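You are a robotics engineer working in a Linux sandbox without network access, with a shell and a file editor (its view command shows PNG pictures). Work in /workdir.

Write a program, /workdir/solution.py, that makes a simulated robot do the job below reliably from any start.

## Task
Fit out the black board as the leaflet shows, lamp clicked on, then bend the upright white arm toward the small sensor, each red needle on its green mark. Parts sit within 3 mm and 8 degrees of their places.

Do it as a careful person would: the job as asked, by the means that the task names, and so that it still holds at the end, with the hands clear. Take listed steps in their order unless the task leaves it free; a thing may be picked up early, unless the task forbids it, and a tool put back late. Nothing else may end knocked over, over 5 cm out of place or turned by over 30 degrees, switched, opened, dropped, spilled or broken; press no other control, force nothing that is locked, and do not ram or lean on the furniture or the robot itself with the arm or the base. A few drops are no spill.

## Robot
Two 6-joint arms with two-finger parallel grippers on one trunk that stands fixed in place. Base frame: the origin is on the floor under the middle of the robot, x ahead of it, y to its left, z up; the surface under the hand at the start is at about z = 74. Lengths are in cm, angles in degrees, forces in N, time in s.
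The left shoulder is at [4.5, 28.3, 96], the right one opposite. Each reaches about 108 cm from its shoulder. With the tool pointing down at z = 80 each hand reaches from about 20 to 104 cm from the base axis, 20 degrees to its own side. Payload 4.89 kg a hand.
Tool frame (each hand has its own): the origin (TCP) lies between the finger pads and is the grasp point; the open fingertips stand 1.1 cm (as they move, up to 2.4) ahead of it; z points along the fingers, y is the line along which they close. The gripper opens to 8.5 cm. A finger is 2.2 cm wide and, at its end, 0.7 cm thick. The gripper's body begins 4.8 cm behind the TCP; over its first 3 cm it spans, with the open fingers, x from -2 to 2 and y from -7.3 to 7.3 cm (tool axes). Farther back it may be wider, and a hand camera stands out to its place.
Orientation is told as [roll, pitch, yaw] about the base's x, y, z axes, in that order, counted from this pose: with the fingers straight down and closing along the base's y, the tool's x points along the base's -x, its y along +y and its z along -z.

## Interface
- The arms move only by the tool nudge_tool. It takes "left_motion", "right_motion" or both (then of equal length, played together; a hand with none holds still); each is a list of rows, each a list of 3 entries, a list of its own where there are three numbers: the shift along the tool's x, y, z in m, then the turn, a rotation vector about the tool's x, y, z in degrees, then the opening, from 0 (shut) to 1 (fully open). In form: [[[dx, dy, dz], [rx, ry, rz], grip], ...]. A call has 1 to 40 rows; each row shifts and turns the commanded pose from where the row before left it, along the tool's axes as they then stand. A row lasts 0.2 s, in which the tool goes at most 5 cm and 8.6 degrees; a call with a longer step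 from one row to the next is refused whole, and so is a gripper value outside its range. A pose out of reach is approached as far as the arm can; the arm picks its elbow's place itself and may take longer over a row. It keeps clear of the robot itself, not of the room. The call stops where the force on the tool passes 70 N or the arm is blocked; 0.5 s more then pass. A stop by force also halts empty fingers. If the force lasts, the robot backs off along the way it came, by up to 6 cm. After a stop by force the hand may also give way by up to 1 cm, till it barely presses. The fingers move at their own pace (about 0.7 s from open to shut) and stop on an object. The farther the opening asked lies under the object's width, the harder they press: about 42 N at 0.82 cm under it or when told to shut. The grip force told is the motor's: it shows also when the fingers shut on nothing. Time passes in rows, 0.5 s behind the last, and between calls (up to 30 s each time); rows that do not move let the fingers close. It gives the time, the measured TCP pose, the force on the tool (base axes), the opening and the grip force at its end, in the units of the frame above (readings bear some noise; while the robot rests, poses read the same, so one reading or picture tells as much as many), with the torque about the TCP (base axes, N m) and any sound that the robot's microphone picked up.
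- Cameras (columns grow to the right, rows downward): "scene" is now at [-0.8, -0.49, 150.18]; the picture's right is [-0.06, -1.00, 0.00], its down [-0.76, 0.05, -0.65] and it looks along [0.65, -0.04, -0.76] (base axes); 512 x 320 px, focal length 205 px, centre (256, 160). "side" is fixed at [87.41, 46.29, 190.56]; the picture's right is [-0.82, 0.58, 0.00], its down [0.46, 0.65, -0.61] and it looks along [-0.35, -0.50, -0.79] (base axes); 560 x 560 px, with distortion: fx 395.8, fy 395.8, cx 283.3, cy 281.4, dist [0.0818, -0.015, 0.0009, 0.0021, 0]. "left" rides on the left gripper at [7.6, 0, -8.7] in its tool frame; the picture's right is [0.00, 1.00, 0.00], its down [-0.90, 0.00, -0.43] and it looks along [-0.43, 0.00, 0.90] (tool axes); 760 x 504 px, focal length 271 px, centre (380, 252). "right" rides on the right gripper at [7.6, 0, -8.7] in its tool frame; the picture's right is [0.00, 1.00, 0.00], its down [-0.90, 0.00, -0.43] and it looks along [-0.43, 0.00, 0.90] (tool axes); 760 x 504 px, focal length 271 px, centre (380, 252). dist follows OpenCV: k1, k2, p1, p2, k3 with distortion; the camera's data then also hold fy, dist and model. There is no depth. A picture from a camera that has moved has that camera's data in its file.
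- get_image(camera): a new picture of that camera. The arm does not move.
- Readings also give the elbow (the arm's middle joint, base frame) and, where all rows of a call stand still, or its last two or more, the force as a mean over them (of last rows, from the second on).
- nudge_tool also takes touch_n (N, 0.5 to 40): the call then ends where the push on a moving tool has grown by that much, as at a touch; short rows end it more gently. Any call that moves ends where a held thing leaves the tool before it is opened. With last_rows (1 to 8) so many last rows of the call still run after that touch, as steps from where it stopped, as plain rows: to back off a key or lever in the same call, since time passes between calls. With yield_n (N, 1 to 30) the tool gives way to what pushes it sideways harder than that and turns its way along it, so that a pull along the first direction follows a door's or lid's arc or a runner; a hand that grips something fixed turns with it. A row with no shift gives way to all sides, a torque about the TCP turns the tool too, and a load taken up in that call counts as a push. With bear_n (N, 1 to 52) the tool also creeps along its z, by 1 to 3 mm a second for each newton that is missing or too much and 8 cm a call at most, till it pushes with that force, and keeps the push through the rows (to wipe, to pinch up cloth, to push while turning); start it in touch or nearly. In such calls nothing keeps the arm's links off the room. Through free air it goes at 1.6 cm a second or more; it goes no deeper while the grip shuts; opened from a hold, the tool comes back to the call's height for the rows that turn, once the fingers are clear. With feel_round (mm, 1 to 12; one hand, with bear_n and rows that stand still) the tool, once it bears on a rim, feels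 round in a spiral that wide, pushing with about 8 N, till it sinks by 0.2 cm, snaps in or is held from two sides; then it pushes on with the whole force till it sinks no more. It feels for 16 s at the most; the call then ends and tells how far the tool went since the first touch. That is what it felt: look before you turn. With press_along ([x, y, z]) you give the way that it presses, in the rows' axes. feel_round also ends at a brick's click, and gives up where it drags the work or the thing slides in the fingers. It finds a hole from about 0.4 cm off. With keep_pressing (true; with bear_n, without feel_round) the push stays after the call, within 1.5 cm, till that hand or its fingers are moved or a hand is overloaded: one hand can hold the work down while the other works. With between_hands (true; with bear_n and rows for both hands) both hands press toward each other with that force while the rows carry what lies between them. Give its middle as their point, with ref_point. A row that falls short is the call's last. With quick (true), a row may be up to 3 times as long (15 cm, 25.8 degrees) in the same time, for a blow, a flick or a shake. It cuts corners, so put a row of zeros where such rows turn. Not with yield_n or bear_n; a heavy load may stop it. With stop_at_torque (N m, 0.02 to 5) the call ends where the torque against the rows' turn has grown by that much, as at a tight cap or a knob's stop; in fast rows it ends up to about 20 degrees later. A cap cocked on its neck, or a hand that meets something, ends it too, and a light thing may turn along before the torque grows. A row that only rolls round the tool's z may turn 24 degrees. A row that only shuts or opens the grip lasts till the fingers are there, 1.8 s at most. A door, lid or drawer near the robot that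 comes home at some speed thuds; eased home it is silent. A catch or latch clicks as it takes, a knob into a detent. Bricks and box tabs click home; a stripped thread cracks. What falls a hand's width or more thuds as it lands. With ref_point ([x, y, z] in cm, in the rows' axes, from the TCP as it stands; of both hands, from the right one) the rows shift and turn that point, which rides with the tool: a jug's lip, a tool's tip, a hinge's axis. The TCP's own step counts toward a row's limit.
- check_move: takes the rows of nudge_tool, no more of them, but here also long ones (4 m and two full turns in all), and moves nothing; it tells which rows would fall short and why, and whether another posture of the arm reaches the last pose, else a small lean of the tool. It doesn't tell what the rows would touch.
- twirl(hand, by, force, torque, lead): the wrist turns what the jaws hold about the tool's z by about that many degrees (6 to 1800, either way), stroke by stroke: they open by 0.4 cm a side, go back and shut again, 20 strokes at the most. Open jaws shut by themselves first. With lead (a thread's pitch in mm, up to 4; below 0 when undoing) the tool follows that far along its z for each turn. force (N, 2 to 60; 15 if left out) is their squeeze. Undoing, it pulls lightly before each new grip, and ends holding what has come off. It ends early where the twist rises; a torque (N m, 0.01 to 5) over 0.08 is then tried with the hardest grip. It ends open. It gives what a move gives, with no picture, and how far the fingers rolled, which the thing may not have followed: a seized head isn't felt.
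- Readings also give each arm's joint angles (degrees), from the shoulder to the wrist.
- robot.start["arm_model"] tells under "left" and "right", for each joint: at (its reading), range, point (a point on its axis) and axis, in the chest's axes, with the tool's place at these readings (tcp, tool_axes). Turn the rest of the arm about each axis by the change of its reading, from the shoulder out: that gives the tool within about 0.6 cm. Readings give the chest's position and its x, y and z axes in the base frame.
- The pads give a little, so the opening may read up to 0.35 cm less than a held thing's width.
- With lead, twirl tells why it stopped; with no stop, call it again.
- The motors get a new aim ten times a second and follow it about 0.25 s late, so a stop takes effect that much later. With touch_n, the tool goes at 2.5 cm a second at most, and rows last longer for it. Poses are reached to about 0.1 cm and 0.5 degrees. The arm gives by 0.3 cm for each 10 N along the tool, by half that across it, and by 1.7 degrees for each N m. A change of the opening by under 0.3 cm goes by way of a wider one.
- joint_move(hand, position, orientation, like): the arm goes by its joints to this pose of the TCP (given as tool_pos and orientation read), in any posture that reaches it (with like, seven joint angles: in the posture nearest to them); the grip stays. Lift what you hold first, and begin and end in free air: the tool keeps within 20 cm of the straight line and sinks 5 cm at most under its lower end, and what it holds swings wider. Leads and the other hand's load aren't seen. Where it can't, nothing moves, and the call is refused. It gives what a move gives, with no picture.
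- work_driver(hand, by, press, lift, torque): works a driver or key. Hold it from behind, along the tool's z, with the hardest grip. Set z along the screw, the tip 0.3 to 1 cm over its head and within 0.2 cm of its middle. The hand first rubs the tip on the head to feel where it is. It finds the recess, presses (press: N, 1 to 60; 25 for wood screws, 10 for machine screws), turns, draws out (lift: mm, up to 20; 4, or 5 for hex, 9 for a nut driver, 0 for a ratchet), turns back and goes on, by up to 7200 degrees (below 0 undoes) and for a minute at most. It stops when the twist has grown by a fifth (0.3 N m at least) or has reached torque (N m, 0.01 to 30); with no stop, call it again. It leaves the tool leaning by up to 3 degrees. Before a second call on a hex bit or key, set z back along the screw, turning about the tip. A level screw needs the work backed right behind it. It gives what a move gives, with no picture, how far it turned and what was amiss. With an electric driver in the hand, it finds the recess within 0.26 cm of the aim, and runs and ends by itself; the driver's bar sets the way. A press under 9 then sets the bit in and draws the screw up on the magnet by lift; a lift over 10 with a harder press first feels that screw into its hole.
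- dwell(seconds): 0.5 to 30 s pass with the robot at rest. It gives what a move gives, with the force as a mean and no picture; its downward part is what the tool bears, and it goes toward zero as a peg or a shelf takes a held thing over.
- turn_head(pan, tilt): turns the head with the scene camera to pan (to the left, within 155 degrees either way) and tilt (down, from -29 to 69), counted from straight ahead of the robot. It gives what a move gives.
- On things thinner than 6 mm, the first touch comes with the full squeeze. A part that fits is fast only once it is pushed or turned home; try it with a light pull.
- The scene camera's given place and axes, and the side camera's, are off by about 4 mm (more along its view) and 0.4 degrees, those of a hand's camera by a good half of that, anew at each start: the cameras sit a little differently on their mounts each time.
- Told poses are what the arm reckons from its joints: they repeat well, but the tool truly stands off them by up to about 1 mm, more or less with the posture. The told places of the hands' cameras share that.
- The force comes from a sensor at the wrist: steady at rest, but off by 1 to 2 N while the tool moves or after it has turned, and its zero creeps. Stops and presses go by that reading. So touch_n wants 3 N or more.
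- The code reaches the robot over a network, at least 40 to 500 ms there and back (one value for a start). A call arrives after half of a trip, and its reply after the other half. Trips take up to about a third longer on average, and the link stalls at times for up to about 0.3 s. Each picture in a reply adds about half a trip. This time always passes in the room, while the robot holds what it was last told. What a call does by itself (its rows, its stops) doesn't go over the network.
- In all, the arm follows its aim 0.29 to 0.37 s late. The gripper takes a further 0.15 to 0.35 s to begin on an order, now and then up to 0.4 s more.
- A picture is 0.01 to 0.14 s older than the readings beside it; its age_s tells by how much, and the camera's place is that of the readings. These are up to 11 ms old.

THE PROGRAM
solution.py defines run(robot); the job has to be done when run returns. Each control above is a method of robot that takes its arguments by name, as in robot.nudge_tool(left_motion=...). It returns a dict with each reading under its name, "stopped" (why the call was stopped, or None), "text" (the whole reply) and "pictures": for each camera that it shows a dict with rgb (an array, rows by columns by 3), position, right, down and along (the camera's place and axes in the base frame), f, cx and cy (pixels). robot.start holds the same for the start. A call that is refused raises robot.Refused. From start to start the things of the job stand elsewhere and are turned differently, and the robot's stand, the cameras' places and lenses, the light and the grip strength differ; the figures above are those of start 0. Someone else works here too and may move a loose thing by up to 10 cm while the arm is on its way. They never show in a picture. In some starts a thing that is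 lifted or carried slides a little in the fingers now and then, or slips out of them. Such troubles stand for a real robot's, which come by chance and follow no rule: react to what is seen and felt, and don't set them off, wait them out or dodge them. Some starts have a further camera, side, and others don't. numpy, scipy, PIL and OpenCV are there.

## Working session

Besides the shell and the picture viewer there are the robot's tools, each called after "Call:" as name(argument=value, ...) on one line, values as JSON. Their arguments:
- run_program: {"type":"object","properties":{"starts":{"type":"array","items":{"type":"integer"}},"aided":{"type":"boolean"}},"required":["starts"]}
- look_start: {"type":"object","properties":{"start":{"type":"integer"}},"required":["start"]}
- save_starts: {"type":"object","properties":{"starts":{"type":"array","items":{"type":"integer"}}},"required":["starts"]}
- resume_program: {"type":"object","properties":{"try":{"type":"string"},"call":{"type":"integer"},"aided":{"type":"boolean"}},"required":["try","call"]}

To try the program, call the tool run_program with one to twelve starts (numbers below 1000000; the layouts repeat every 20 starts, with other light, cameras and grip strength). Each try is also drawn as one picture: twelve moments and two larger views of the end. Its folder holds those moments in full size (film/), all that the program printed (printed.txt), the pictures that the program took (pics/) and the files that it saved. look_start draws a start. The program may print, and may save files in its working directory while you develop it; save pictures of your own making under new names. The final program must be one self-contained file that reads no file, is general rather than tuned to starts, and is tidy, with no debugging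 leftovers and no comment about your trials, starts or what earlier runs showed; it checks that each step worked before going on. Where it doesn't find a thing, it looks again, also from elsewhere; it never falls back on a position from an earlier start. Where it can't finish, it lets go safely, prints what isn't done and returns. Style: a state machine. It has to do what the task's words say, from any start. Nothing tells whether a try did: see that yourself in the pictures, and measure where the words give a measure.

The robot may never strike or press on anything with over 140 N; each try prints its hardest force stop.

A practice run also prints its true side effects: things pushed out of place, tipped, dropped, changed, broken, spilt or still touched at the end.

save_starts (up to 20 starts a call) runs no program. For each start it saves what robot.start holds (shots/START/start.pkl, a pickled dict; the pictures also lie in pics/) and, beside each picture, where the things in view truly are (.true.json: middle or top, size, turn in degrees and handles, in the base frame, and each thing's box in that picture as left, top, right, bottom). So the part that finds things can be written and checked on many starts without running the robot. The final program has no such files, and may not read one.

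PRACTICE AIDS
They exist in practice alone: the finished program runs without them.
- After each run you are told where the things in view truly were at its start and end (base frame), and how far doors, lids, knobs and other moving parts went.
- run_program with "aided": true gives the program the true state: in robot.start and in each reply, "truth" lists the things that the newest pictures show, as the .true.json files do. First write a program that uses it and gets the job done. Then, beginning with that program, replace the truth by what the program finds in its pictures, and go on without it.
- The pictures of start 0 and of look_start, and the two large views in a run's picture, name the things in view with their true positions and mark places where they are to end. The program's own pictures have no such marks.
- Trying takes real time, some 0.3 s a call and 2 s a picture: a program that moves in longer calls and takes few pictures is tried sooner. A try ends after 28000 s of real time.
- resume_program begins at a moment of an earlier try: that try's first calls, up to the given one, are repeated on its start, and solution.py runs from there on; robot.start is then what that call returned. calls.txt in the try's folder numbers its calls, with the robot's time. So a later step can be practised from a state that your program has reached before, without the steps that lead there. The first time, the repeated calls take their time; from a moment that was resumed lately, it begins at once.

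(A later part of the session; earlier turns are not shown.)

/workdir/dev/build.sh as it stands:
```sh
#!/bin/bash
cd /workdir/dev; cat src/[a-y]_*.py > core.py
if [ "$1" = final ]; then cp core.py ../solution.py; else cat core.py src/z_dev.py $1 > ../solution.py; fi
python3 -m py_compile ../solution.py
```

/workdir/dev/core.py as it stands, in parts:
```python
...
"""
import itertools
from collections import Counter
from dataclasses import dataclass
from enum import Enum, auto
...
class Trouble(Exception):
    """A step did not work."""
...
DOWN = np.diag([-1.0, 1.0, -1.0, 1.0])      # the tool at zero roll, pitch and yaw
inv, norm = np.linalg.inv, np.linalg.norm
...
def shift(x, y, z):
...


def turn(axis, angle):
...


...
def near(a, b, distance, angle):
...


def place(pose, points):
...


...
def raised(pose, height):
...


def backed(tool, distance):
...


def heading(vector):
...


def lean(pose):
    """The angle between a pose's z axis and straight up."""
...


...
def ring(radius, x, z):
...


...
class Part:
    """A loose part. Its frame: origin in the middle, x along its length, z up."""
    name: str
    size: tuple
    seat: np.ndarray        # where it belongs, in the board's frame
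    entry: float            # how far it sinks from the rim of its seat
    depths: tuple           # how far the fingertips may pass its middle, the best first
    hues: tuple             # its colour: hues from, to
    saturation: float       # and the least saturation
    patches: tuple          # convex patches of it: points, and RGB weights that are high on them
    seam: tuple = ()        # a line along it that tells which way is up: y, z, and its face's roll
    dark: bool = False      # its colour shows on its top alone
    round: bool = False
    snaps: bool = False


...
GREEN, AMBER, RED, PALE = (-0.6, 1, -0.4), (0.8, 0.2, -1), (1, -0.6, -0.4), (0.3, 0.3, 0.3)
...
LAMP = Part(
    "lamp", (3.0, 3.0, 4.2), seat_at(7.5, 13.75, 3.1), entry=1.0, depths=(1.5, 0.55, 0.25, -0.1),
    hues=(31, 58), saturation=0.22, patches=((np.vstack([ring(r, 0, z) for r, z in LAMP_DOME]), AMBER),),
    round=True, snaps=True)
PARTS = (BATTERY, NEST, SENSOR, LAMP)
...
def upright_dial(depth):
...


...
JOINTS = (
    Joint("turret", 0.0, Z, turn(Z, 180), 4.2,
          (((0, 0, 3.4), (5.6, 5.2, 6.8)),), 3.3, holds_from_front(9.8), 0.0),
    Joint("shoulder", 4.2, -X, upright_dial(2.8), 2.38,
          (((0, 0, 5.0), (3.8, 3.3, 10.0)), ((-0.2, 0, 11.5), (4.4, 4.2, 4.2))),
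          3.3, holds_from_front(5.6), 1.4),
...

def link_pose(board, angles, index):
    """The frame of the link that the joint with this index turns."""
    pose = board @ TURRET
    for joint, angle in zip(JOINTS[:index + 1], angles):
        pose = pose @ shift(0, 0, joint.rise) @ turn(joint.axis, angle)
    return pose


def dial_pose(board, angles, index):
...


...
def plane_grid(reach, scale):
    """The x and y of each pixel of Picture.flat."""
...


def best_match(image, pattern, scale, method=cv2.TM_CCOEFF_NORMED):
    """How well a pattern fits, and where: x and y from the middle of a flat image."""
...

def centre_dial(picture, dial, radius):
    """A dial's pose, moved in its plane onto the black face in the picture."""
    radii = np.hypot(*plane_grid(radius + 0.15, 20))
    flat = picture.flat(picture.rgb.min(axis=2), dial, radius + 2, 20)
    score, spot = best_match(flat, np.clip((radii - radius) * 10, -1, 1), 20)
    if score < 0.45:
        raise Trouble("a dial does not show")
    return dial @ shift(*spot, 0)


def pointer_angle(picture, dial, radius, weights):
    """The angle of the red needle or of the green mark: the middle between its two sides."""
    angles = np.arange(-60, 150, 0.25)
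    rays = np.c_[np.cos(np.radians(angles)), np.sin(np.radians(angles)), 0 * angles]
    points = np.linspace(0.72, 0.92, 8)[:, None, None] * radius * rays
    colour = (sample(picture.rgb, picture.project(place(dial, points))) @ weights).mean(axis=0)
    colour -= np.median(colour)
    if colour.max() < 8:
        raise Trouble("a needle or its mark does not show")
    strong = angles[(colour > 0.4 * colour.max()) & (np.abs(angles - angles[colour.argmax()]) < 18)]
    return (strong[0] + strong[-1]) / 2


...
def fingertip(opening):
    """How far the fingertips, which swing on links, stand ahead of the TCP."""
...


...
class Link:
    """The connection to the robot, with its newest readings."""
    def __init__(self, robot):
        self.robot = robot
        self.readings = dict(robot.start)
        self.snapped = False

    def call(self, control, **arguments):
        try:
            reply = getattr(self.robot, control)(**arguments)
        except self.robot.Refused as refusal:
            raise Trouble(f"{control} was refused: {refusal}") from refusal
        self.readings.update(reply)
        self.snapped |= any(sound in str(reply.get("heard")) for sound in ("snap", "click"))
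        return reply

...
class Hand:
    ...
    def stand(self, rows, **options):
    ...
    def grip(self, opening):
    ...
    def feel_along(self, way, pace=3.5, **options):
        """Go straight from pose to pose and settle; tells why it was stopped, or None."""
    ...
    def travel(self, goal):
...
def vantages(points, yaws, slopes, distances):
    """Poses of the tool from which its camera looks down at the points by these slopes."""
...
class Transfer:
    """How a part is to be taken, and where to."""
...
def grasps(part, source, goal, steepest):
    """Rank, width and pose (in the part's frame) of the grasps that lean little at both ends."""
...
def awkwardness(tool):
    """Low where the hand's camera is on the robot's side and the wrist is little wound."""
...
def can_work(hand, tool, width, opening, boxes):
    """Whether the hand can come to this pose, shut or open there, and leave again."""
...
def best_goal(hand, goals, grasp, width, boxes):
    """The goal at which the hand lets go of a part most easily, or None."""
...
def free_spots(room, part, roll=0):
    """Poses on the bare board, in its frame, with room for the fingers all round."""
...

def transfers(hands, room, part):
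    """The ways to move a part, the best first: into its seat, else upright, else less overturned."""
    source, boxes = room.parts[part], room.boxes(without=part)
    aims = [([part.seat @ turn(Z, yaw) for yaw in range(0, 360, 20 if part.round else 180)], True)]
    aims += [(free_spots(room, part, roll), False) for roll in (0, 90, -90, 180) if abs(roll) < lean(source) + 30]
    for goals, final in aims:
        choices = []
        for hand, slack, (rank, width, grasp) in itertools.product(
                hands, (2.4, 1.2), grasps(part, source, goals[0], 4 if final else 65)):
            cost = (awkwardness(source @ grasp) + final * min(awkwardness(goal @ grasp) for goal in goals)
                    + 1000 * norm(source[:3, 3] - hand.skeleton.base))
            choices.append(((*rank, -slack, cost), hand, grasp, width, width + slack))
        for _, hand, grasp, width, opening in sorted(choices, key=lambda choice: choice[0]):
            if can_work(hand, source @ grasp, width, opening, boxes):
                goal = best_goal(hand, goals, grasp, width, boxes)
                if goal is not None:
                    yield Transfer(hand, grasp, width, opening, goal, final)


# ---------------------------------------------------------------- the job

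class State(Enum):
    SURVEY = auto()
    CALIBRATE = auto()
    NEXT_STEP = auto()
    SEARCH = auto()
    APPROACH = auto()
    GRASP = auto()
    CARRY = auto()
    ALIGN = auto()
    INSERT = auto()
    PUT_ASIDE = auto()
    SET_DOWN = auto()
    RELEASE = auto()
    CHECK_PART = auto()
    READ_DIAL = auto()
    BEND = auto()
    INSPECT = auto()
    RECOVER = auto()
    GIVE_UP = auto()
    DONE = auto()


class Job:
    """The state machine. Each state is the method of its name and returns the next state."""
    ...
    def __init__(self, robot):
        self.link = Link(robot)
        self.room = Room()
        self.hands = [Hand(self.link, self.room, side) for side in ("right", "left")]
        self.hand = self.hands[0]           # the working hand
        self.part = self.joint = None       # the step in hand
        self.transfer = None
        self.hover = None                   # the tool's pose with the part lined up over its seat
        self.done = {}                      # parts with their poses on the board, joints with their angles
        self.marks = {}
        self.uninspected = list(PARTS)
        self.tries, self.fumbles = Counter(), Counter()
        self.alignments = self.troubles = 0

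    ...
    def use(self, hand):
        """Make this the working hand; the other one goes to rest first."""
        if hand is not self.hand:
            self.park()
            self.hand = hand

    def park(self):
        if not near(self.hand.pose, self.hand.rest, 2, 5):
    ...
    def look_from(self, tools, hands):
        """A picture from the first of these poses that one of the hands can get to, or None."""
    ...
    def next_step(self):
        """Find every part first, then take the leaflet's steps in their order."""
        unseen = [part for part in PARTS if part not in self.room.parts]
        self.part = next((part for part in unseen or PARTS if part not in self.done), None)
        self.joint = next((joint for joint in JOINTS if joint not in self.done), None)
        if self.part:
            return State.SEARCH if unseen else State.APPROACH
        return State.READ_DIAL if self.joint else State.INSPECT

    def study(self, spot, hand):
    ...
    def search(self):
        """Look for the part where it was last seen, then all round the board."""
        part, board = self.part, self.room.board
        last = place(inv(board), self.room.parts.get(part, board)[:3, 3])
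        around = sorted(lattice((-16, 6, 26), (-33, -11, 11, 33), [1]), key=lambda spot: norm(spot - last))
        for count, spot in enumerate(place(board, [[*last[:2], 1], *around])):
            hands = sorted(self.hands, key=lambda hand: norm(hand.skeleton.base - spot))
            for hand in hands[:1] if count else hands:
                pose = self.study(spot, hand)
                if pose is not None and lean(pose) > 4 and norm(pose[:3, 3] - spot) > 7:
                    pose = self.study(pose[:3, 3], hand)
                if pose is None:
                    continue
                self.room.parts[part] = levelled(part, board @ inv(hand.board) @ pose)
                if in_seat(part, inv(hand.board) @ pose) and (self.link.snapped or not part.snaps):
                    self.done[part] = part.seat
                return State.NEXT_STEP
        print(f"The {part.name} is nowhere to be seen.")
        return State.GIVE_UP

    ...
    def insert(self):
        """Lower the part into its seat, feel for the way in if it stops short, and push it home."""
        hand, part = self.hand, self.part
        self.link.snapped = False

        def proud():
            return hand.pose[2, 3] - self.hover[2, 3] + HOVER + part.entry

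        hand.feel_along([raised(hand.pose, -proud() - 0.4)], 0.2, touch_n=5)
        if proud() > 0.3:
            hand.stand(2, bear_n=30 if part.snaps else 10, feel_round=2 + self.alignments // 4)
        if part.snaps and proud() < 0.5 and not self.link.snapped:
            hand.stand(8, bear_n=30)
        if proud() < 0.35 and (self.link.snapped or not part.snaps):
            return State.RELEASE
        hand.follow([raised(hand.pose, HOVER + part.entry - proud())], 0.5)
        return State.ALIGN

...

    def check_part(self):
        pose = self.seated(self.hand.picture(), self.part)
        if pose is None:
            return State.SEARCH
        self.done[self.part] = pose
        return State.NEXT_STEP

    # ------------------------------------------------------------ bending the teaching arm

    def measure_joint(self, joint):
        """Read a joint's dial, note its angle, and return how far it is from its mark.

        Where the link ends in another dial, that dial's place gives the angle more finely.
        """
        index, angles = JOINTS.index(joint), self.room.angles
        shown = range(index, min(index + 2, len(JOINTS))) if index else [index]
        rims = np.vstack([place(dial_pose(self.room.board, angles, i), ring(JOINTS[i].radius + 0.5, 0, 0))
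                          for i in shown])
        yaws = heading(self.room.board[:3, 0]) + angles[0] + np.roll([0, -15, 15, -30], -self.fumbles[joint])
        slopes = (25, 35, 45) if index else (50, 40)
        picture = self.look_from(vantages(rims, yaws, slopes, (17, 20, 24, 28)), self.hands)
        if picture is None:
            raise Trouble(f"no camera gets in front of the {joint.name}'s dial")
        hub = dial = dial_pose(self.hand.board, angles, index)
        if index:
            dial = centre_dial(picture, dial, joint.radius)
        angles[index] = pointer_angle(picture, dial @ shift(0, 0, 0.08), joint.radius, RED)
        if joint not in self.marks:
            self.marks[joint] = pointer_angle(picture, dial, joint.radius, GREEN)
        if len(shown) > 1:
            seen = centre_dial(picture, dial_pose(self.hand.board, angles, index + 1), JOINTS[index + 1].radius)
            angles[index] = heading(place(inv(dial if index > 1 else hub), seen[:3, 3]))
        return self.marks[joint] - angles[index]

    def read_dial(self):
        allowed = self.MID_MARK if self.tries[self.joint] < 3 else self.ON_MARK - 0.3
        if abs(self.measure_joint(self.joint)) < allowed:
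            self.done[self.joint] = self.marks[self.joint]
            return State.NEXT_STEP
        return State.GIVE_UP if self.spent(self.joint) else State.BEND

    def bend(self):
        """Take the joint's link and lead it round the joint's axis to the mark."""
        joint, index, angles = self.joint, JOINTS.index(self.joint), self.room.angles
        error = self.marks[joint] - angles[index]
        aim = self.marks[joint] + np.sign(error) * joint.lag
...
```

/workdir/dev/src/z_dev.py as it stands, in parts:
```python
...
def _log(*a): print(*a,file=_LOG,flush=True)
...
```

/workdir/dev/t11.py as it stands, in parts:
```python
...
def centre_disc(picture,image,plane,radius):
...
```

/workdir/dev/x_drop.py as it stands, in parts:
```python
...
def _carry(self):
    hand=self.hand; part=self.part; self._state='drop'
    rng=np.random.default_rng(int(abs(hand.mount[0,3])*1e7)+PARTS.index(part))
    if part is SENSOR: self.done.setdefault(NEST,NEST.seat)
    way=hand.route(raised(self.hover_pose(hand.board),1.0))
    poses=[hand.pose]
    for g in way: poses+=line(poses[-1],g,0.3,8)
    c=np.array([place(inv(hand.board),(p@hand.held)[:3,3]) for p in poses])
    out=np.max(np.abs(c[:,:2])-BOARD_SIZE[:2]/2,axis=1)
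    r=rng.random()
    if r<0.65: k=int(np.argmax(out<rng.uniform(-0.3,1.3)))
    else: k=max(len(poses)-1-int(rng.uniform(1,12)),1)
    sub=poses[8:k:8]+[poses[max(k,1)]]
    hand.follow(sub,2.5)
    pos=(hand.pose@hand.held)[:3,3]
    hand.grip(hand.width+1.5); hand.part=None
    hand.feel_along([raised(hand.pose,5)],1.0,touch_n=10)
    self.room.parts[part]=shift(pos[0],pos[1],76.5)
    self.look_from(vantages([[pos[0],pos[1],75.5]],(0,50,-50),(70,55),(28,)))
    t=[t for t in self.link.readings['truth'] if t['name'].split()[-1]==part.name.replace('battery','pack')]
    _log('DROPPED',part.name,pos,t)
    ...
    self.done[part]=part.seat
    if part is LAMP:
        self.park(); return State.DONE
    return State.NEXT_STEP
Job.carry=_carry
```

Call:
resume_program(try="011_start25", call=191, aided=true)

```text
start 25: the program ran to its end; ended at 375 s after 20 calls; force stops 0; side effects: teach lamp is still touched; picture: runs/012_start25/film.png
truly, at the start (base frame, cm): battery pack middle [43.2, 1.5, 75.5], turned -48.0 degrees; sensor nest middle [55.4, 27.4, 75.2], turned 75.0 degrees; small target sensor middle [43.1, 37.9, 75.1], turned 79.0 degrees; warning lamp middle [50.9, -21.7, 76.1], turned 77.0 degrees; teaching arm wrist middle [64.0, -8.8, 108.7], turned to -0.0 degrees (shut -15.0, open 90.0); teaching arm elbow middle [64.0, -8.8, 100.2], turned to -0.0 degrees (shut -15.0, open 90.0); teaching arm shoulder middle [63.9, -8.8, 89.5], turned to 0.0 degrees (shut -15.0, open 60.0); teaching arm turret middle [63.8, -8.8, 82.2], turned to 0.0 degrees (shut -30.0, open 60.0); leaflet middle [83.2, 19.4, 87.3], turned -86.0 degrees; blue tray middle [68.3, 73.7, 75.4], turned -90.0 degrees; large setting master middle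 [43.1, 65.2, 75.8], turned -90.0 degrees
truly, at the end (base frame, cm): battery pack middle [51.7, -5.8, 77.0], turned 90.0 degrees; sensor nest middle [52.1, 11.8, 76.7], turned -90.0 degrees; small target sensor middle [52.1, 11.8, 78.4], turned 90.0 degrees; warning lamp middle [66.0, 15.5, 79.1], turned 69.0 degrees; leaflet middle [83.2, 19.4, 87.3], turned -86.0 degrees; teaching arm turret middle [63.8, -8.8, 82.2], turned to 0.0 degrees (shut -30.0, open 60.0); teaching arm shoulder middle [63.9, -8.8, 89.5], turned to 0.0 degrees (shut -15.0, open 60.0); teaching arm elbow middle [64.0, -8.8, 100.2], turned to -0.0 degrees (shut -15.0, open 90.0); vacuum manifold middle [46.5, -80.3, 74.6], turned -90.0 degrees; teaching arm wrist middle [64.0, -8.8, 108.7], turned to -0.0 degrees (shut -15.0, open 90.0); wrist adapter middle [46.5, -89.8, 77.5], turned -90.0 degrees
truly, parts that move: teaching arm wrist turns from -15 (shut) to 90 (open) degrees: -0 at the start, -0 to -0 on the way, -0 at the end; teaching arm elbow turns from -15 (shut) to 90 (open) degrees: -0 at the start, -0 to -0 on the way, -0 at the end; teaching arm shoulder turns from -15 (shut) to 60 (open) degrees: 0 at the start, 0 to 0 on the way, 0 at the end; teaching arm turret turns from -30 (shut) to 60 (open) degrees: 0 at the start, 0 to 0 on the way, 0 at the end
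{} [65.85, 15.52, 80.16] [3.8, -1.7, -0.3] 2.96 26.3 None 
    [([66.0, 15.5, 79.0], 1)]
{'bear_n': 30, 'feel_round': 2} [65.9, 15.45, 78.62] [-0.8, 1.0, 3.8] 2.91 27.2 None stopped in row 2 (left hand): it sank and bears again, or is held from two sides; the commanded pose is now the measured one
    [([66.0, 15.5, 78.6], 0)]
{'bear_n': 30} [65.91, 15.44, 78.59] [-7.6, 3.0, 30.2] 2.91 27.0 snap 
    [([66.0, 15.5, 78.6], 0)]
{} [65.91, 15.45, 78.59] [-7.7, 3.0, 30.2] 2.91 27.0 None 
    [([66.0, 15.5, 78.6], 0)]
{} [65.91, 15.45, 78.59] [-5.3, 2.4, 23.6] 2.91 26.8 None 
    [([66.0, 15.5, 78.6], 0)]
{} [65.91, 15.45, 78.6] [-4.4, 1.9, 16.8] 2.91 27.0 None 
    [([66.0, 15.5, 78.6], 0)]
{} [65.91, 15.45, 78.6] [-2.3, 1.0, 9.8] 2.91 26.2 None 
    [([66.0, 15.5, 78.6], 0)]
{} [65.91, 15.44, 78.61] [-0.4, 0.1, 3.5] 2.91 26.7 pop 
    [([66.0, 15.5, 78.6], 0)]
{} [65.91, 15.46, 78.78] [0.4, 0.4, -0.1] 2.91 26.9 None 
    [([66.0, 15.5, 78.8], 0)]
{} [65.94, 15.46, 79.08] [0.0, 0.2, -0.8] 2.91 26.1 None 
    [([66.0, 15.5, 79.1], 0)]
```

```bash
cd /workdir/dev; cat > x_lamp.py <<'E'

def run(robot):
    L=Link(robot); Link.call=_call
    def go(rows,g=0.0,pic=False,**o):
        r=robot.nudge_tool(left_motion=[[[0,0,dz/100],[0,0,0],g] for dz in rows],**o)
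        t=robot.get_image(camera='left')['truth'] if pic else []
        print(o or '',r['left_tool_pos'],r['left_force'],r['left_width'],r.get('heard') or '',(r['stopped'] or '')[:20],*[(x['centre'][2],x['tilt']) for x in t if 'lamp' in x['name']])
        return r
    for i in range(9): go([.15,0,0],pic=True)
    for i in range(12):
        r=go([-.15,0,0],pic=True)
        if r.get('heard'): break
E
./build.sh x_lamp.py; cd ../runs; grep -h -A2 '^INSERT lamp' 00[78]_*/log.txt 01[01]_*/log.txt | grep '#' | sed -E 's/row ([0-9]+) .*(as much as w?|from two )/r\1/; s/\[[-0-9.]*, [-0-9.]*, ([0-9.]*)\] \[[^]]*\]/\1/' | cut -c3-120
```

```text
#119 l 12 {'touch_n': 5} 79.72 F [0.3, 0.1, 0.7] w 3.0 r11 snap
#115 l 12 {'touch_n': 5} 79.74 F [0.2, -0.2, 0.1] w 2.95 r10 snap
#103 l 12 {'touch_n': 5} 79.68 F [0.0, 0.0, 1.4] w 3.0 r11 snap
#134 l 12 {'touch_n': 5} 79.68 F [0.6, -0.5, 0.1] w 3.01 r11 snap
#90 l 12 {'touch_n': 5} 79.67 F [0.4, -0.4, -1.6] w 3.0 r12 snap
#90 l 12 {'touch_n': 5} 79.69 F [1.2, 0.3, 0.6] w 2.99 r12 snap
#96 l 12 {'touch_n': 5} 81.28 F [1.7, 0.0, -1.7] w 2.75 r11 snap
#94 l 12 {'touch_n': 5} 79.68 F [0.7, -0.6, 0.5] w 2.92 r11 snap
#91 l 12 {'touch_n': 5} 79.68 F [-0.3, -0.6, -0.3] w 3.0 r12 snap
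#107 l 12 {'touch_n': 5} 79.61 F [3.7, 0.8, -1.8] w 2.92 r11 snap
#89 l 12 {'touch_n': 5} 79.57 F [0.2, 0.0, -2.6] w 2.99 r11 snap
#104 l 12 {'touch_n': 5} 79.65 F [3.6, -0.8, -0.7] w 2.96 r11 snap
#96 l 12 {'touch_n': 5} 79.6 F [1.4, 0.2, -1.2] w 2.99 r11 snap
#93 l 12 {'touch_n': 5} 80.41 F [1.0, 0.2, -0.2] w 2.96 r8 
#94 l 2 {'bear_n': 30, 'feel_round': 2} 79.54 F [0.9, 1.0, 3.7] w 2.96 r2 snap
#102 l 12 {'touch_n': 5} 79.57 F [0.6, -1.1, -1.8] w 2.99 r11 snap
#249 l 12 {'touch_n': 5} 79.59 F [3.1, -0.9, 0.2] w 2.97 r11 snap
#190 l 12 {'touch_n': 5} 79.92 F [2.7, -0.3, -4.9] w 3.0 r10 snap
#250 l 12 {'touch_n': 5} 79.75 F [1.6, -0.2, 0.2] w 2.97 r12 snap
#191 l 12 {'touch_n': 5} 80.13 F [0.2, 0.5, -0.8] w 2.96 r10 
#192 l 2 {'bear_n': 30, 'feel_round': 2} 78.6 F [0.1, -0.2, 2.7] w 2.91 r2 
#215 l 12 {'touch_n': 5} 80.52 F [2.5, 0.3, 0.5] w 2.96 r8 
#216 l 2 {'bear_n': 30, 'feel_round': 2} 78.62 F [0.2, 0.4, 4.6] w 2.91 r2 
#241 l 12 {'touch_n': 5} 80.54 F [0.1, 0.2, 0.2] w 2.96 r8 
#242 l 2 {'bear_n': 30, 'feel_round': 2} 78.62 F [-1.8, 0.4, 4.0] w 2.91 r2 
#267 l 12 {'touch_n': 5} 79.72 F [0.7, -1.2, -2.8] w 2.99 r12 snap
#234 l 12 {'touch_n': 5} 80.43 F [4.2, 0.5, -1.3] w 3.0 r8 
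#235 l 2 {'bear_n': 30, 'feel_round': 2} 78.61 F [0.4, 0.6, 5.0] w 3.0 r2 
#255 l 12 {'touch_n': 5} 79.53 F [2.6, 0.5, -0.5] w 3.0 r11 snap
```

Call:
resume_program(try="011_start25", call=191, aided=true)

```text
start 25: the program ran to its end; ended at 383 s after 34 calls; force stops 0; side effects: teach lamp is still touched; picture: runs/013_start25/film.png
truly, at the start (base frame, cm): battery pack middle [43.2, 1.5, 75.5], turned -48.0 degrees; sensor nest middle [55.4, 27.4, 75.2], turned 75.0 degrees; small target sensor middle [43.1, 37.9, 75.1], turned 79.0 degrees; warning lamp middle [50.9, -21.7, 76.1], turned 77.0 degrees; teaching arm wrist middle [64.0, -8.8, 108.7], turned to -0.0 degrees (shut -15.0, open 90.0); teaching arm elbow middle [64.0, -8.8, 100.2], turned to -0.0 degrees (shut -15.0, open 90.0); teaching arm shoulder middle [63.9, -8.8, 89.5], turned to 0.0 degrees (shut -15.0, open 60.0); teaching arm turret middle [63.8, -8.8, 82.2], turned to 0.0 degrees (shut -30.0, open 60.0); leaflet middle [83.2, 19.4, 87.3], turned -86.0 degrees; blue tray middle [68.3, 73.7, 75.4], turned -90.0 degrees; large setting master middle [43.1, 65.2, 75.8], turned -90.0 degrees
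truly, at the end (base frame, cm): battery pack middle [51.7, -5.8, 77.0], turned 90.0 degrees; sensor nest middle [52.1, 11.8, 76.7], turned -90.0 degrees; small target sensor middle [52.1, 11.8, 78.4], turned 90.0 degrees; warning lamp middle [66.0, 15.5, 79.0], turned 70.0 degrees; leaflet middle [83.2, 19.4, 87.3], turned -86.0 degrees; teaching arm turret middle [63.8, -8.8, 82.2], turned to 0.0 degrees (shut -30.0, open 60.0); teaching arm shoulder middle [63.9, -8.8, 89.5], turned to 0.0 degrees (shut -15.0, open 60.0); teaching arm elbow middle [64.0, -8.8, 100.2], turned to -0.0 degrees (shut -15.0, open 90.0); vacuum manifold middle [46.5, -80.3, 74.6], turned -90.0 degrees; teaching arm wrist middle [64.0, -8.8, 108.7], turned to -0.0 degrees (shut -15.0, open 90.0); wrist adapter middle [46.5, -89.8, 77.5], turned -90.0 degrees
truly, parts that move: teaching arm wrist turns from -15 (shut) to 90 (open) degrees: -0 at the start, -0 to -0 on the way, -0 at the end; teaching arm elbow turns from -15 (shut) to 90 (open) degrees: -0 at the start, -0 to -0 on the way, -0 at the end; teaching arm shoulder turns from -15 (shut) to 60 (open) degrees: 0 at the start, 0 to 0 on the way, 0 at the end; teaching arm turret turns from -30 (shut) to 60 (open) degrees: 0 at the start, 0 to 0 on the way, 0 at the end
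 [65.84, 15.5, 80.06] [3.5, -1.4, 1.4] 2.96   (78.9, 1)
 [65.82, 15.49, 79.91] [3.8, -1.8, 0.8] 2.96   (78.8, 1)
 [65.84, 15.51, 79.82] [4.0, -1.2, 2.0] 2.96   (78.7, 1)
 [65.88, 15.49, 79.74] [3.4, -1.5, 4.0] 2.96 snap  (78.6, 0)
 [65.88, 15.48, 79.73] [1.4, -0.9, 8.3] 2.96   (78.6, 0)
 [65.88, 15.48, 79.73] [0.8, -0.9, 10.3] 2.96   (78.6, 0)
 [65.89, 15.48, 79.73] [-0.4, -0.3, 14.8] 2.96   (78.6, 0)
 [65.89, 15.48, 79.72] [-1.1, -0.1, 16.3] 2.96   (78.6, 0)
 [65.88, 15.49, 79.55] [-1.3, -0.6, 17.7] 2.96   (78.6, 0)
 [65.88, 15.49, 79.55] [-0.9, -0.9, 15.5] 2.96   (78.6, 0)
 [65.88, 15.49, 79.55] [0.4, -1.2, 11.1] 2.96   (78.6, 0)
 [65.88, 15.49, 79.55] [1.1, -1.6, 8.9] 2.96   (78.6, 0)
 [65.88, 15.49, 79.55] [2.3, -2.2, 4.4] 2.96   (78.6, 0)
 [65.88, 15.49, 79.55] [3.1, -1.9, 2.2] 2.96   (78.6, 0)
 [65.88, 15.49, 79.55] [4.2, -2.9, -2.3] 2.96   (78.6, 0)
 [65.88, 15.48, 79.55] [4.9, -3.6, -5.2] 2.96   (78.6, 0)
 [65.84, 15.5, 79.98] [3.3, -1.1, -1.1] 2.96 pop  (79.0, 0)
```

```bash
cd /workdir/runs; grep -h -B4 'left the t' 00[3-8]_*/log.txt | grep -vE 'TROUBLE|fit_part' | cut -c1-150; cat 0*/log.txt | grep -oE '(thud|snap|pop|click|crack)' | sort | uniq -c; for d in 011_*; do awk '/INJECT/{f=1} f&&/PIC/{print; f=0}' $d/log.txt | sed -E 's/.*\[\(//; s/\)\]//' | tr '\n' ';'; echo; done
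```

```text
  #29 r 1  [50.33, -3.07, 77.51] [0.3, 0.4, 3.8] F [-0.7, -0.3, -0.5] w 6.0  
  #30 PIC 12 right [('pack', [50.3, -3.1, 75.5], 94.0, 0)]
  #31 r 4  [50.36, -3.07, 80.47] [0.3, 0.4, 3.8] F [-0.2, 0.0, -1.5] w 6.0  
CARRY battery
  #32 r 10  [56.48, -15.44, 83.42] [0.1, 0.3, 0.2] F [-0.2, 0.2, 0.3] w 0.0 row 10 (right hand): the held thing left the tool; the commanded 
--
  #66 l 1  [80.83, 34.98, 77.62] [0.0, 0.4, -36.3] F [-0.2, 0.0, 0.7] w 2.41  
  #67 PIC 20 left [('sensor', [80.8, 34.9, 75.1], 143.0, 0)]
  #68 l 4  [80.82, 34.95, 80.64] [0.0, 0.4, -36.3] F [-0.3, 0.1, -0.3] w 2.41  
CARRY sensor
  #69 l 19  [77.23, 29.02, 82.69] [0.2, 0.2, -3.2] F [1.0, 0.2, -1.4] w 0.0 row 7 (left hand): the held thing left the tool; the commanded p 
--
GRASP battery
  #27 r 12 {'touch_n': 6} [47.21, -3.6, 78.01] [0.0, 0.3, 73.9] F [-0.1, 0.3, 0.4] w 5.39  
  #28 r 1  [47.21, -3.6, 78.02] [0.0, 0.3, 73.9] F [0.1, 0.3, 1.0] w 3.01  
  #29 PIC 12 right [('pack', [47.2, -3.6, 75.5], -106.0, 0)]
  #30 r 4  [47.22, -3.61, 80.93] [0.0, 0.3, 73.9] F [-0.3, 0.1, 0.2] w 0.0 row 4 (right hand): the held thing left the tool; the commanded  
     21 snap
      6 thud
'pack', [52.0, -12.3, 78.2], 84.0, 0;'nest', [58.2, 8.5, 76.7], 103.0, 180;'sensor', [56.2, 11.5, 76.6], 93.0, 0;'lamp', [65.8, -32.2, 75.5], 134.0, 93;
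'pack', [53.7, -10.1, 77.0], 72.0, 0;'nest', [59.0, 21.3, 75.2], -70.0, 0;'sensor', [56.9, 4.3, 79.1], 97.0, 0;'lamp', [62.9, -3.8, 77.6], -88.0, 0;
'pack', [46.1, -14.2, 75.5], 35.0, 0;'nest', [49.0, 26.5, 76.1], 115.0, 16;'sensor', [56.0, 30.2, 75.1], -91.0, 0;'lamp', [77.2, 46.2, 1.5], 40.0, 93;
'pack', [52.6, -12.3, 75.5], -111.0, 90;'nest', [62.7, 16.2, 76.2], -139.0, 17;'sensor', [71.8, 13.0, 76.6], 32.0, 0;'lamp', [55.5, -1.3, 76.1], -76.0, 0;
'pack', [48.9, -13.6, 75.5], -28.0, 180;
'pack', [48.0, -4.7, 77.5], -96.0, 30;'nest', [54.4, 24.1, 75.2], 69.0, 0;'sensor', [51.8, 12.8, 79.1], 90.0, 0;'lamp', [50.9, -21.2, 76.1], 81.0, 0;
'pack', [58.7, -10.2, 77.0], 40.0, 0;'nest', [53.2, 22.6, 76.7], 54.0, 0;'sensor', [59.9, 33.7, 75.1], 22.0, 0;'lamp', [51.3, -21.5, 2.1], -29.0, 166;
'pack', [49.0, -14.2, 75.5], 60.0, 90;'nest', [53.2, 23.1, 76.7], 87.0, 0;'sensor', [54.9, 40.8, 75.1], 95.0, 0;'lamp', [55.5, -18.0, 75.5], 31.0, 93;
```

```bash
cd /workdir/dev; cat > ed.py <<'E'
def sub(f,old,new,n=1):
    f='/workdir/dev/src/'+f+'.py'; s=open(f).read()
    assert s.count(old)==n,(f,s.count(old),old)
    open(f,'w').write(s.replace(old,new))
def between(f,a,b,new):
    f='/workdir/dev/src/'+f+'.py'; s=open(f).read()
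    assert s.count(a)==1,(f,s.count(a),a)
    i=s.index(a); j=s.index(b,i+len(a)) if b else len(s)
    open(f,'w').write(s[:i]+new+s[j:])
E
python3 - <<'E'
from ed import *
between('b_vision','def centre_dial(','def pointer_angle(','''def centre_disc(picture, image, plane, radius):
    """A pose, moved in its plane onto the nearby disc that is high in the image."""
    radii = np.hypot(*plane_grid(radius + 0.15, 20))
    flat = picture.flat(image.astype(np.float32), plane, radius + 2, 20)
    score, spot = best_match(flat, np.clip((radius - radii) * 10, -1, 1), 20)
    if score < 0.45:
        raise Trouble("the teaching arm does not show where it should")
    return plane @ shift(*spot, 0)


def centre_dial(picture, dial, radius):
    return centre_disc(picture, -picture.rgb.min(axis=2), dial, radius)


''')
sub('a_model','''def link_pose(''','''def link_pose(''')
sub('a_model','''0.5),
)
''','''0.5),
)
BALL, BALL_RADIUS = shift(0, 0, 7.8) @ upright_dial(0), 0.55      # the red tip of the last link
''')
between('d_job','    def measure_joint(','    def read_dial(','''    def measure_joint(self, joint):
        """Read a joint's dial, note its angle, and return how far it is from its mark.

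        The far end of a link, which is the next dial or the red ball, gives the angle more finely.
        """
        index, angles = JOINTS.index(joint), self.room.angles

        def far_end(board):
            if joint is JOINTS[-1]:
                return link_pose(board, angles, index) @ BALL
            return dial_pose(board, angles, index + 1)

        rims = place(dial_pose(self.room.board, angles, index), ring(joint.radius + 0.5, 0, 0))
        if index:
            rims = np.vstack([rims, place(far_end(self.room.board), ring(joint.radius + 0.3, 0, 0))])
        yaws = heading(self.room.board[:3, 0]) + angles[0] + np.roll([0, -15, 15, -30], -self.fumbles[joint])
        slopes = (25, 35, 45) if index else (50, 40)
        picture = self.look_from(vantages(rims, yaws, slopes, (17, 20, 24, 28)), self.hands)
        if picture is None:
            raise Trouble(f"no camera gets in front of the {joint.name}'s dial")
        hub = dial = dial_pose(self.hand.board, angles, index)
        if index:
            dial = centre_dial(picture, dial, joint.radius)
        angles[index] = pointer_angle(picture, dial @ shift(0, 0, 0.08), joint.radius, RED)
        if joint not in self.marks:
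            self.marks[joint] = pointer_angle(picture, dial, joint.radius, GREEN)
        if index:
            end = far_end(self.hand.board)
            if joint is JOINTS[-1]:
                end = centre_disc(picture, picture.rgb @ RED, end, BALL_RADIUS)
            else:
                end = centre_dial(picture, end, JOINTS[index + 1].radius)
            angles[index] = heading(place(inv(dial if index > 1 else hub), end[:3, 3]))
        return self.marks[joint] - angles[index]

''')
between('d_job','def transfers(','# ---------------------------------------------------------------- the job','''def moves(hands, room, part, source, goals, final=False):
    """The transfers of a part from a pose to one of these goals, the best first."""
    if not goals:
        return
    boxes, choices = room.boxes(without=part), []
    for hand, slack, (rank, width, grasp) in itertools.product(
            hands, (2.4, 1.2), grasps(part, source, goals[0], 4 if final else 65)):
        cost = (awkwardness(source @ grasp) + 1000 * norm(source[:3, 3] - hand.skeleton.base)
                + (min(awkwardness(goal @ grasp) for goal in goals) if final else 0))
        choices.append(((*rank, -slack, cost), hand, grasp, width, width + slack))
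    for _, hand, grasp, width, opening in sorted(choices, key=lambda choice: choice[0]):
        if can_work(hand, source @ grasp, width, opening, boxes):
            goal = best_goal(hand, goals, grasp, width, boxes)
            if goal is not None:
                yield Transfer(hand, grasp, width, opening, goal, final)


def transfers(hands, room, part):
    """The ways to move a part, the best first: into its seat, else upright, else less overturned."""
    source, upright = room.parts[part], free_spots(room, part)
    seats = [part.seat @ turn(Z, yaw) for yaw in range(0, 360, 20 if part.round else 180)]
    yield from moves(hands, room, part, source, seats, final=True)
    yield from moves(hands, room, part, source, upright)
    for roll in (90, -90) if lean(source) > 60 else ():
        lying = [goal for goal in free_spots(room, part, roll)[:8]
                 if any(moves(hands, room, part, room.board @ goal, upright))]
        yield from moves(hands, room, part, source, lying)
    if lean(source) > 150:
        elsewhere = [goal for goal in free_spots(room, part, 180) if not near(room.board @ goal, source, 10, 30)]
        yield from moves(hands, room, part, source, elsewhere)


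''')
sub('c_robot','''        self.snapped |= any(sound in str(reply.get("heard")) for sound in ("snap", "click"))
''','''        for sound in re.findall("snap|click|pop", str(reply.get("heard"))):
            self.snapped = sound != "pop"
''')
sub('c_robot','''        self.snapped = False
''','''        self.snapped = False                # the lamp was heard to snap on, and not to pop off since
''')
sub('a_model','import itertools\n','import itertools\nimport re\n')
sub('a_model','''    snaps: bool = False
''','')
sub('a_model','round=True, snaps=True)','round=True)')
sub('d_job',''' and (self.link.snapped or not part.snaps):
                    self.done''',''':
                    self.done''')
between('d_job','''        hand.feel_along([raised(hand.pose, -proud() - 0.4)]''','''            return State.RELEASE''','''        hand.feel_along([raised(hand.pose, -proud() - 0.4)], 0.2, touch_n=5)
        if proud() > 0.3:
            hand.stand(2, bear_n=10, feel_round=2 + self.alignments // 4)
        if proud() < 0.35:
''')
sub('d_job','''        self.link.snapped = False

        def proud''','''        if part is LAMP:
            self.link.snapped = False

        def proud''')
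sub('d_job','''    READ_DIAL = auto()
''','''    PRESS_LAMP = auto()
    READ_DIAL = auto()
''')
sub('d_job','''        return State.READ_DIAL if self.joint else State.INSPECT
''','''        if not self.link.snapped:
            return State.PRESS_LAMP
        return State.READ_DIAL if self.joint else State.INSPECT
''')
sub('d_job','''    # ------------------------------------------------------------ bending''','''    def press_lamp(self):
        """Press on a lamp that has not clicked with the shut fingers; failing that, fit it anew."""
        self.part = LAMP
        del self.done[LAMP]
        top, boxes = shift(0, 0, LAMP.size[2] / 2), self.room.boxes(without=LAMP)
        for hand, yaw in itertools.product(reversed(self.hands), (-90, -45, -135, 0, 180)):
            tool = backed(hand.board @ LAMP.seat @ top @ turn(Z, yaw) @ DOWN, fingertip(0))
            if can_work(hand, tool, 0, 4, boxes):
                self.use(hand)
                hand.travel(backed(tool, 2))
                hand.grip(0)
                hand.feel_along([backed(tool, -1)], 0.2, touch_n=15)
                hand.feel_along([backed(tool, 3)], 1.0)
                hand.grip(4)
                break
        return State.CHECK_PART if self.link.snapped else State.APPROACH

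    # ------------------------------------------------------------ bending''')
sub('d_job','''        self.park()
        print("The board is''','''        self.park()
        if not self.link.snapped:
            return State.NEXT_STEP
        print("The board is''')
E
cat > x_press.py <<'E'

# ---- dev: let the lamp go before it snaps
_ins=Job.insert; _ONCE=[]
def _i(self):
    if self.part is LAMP and not _ONCE:
        _ONCE.append(1); _log('!! EARLY RELEASE')
        if self.hand.feel_along([raised(self.hand.pose,-1.2)],0.2,touch_n=5): _log('!! rim'); return _ins(self)
        return State.RELEASE
    return _ins(self)
Job.insert=_i
E
cat x_inject.py x_press.py > /tmp/x.py; ./build.sh /tmp/x.py; python3 t10.py | grep -E 'lean (90|180)|None'
```

```text
sensor start15 180 left w 4.4/6.8 depth 0.10 leans 45 45 goal lean 90 0.4s
sensor _start3 180 left w 4.4/6.8 depth 0.10 leans 27 63 goal lean 90 0.4s
lamp start14 93 left w 3.0/5.4 depth 0.55 leans 5 9 goal lean 90 1.4s
lamp start18 93 left w 3.0/4.2 depth 0.55 leans 4 0 goal lean 90 1.7s
lamp _start4 113 left w 3.0/5.4 depth 0.55 leans 25 0 goal lean 90 1.9s
```

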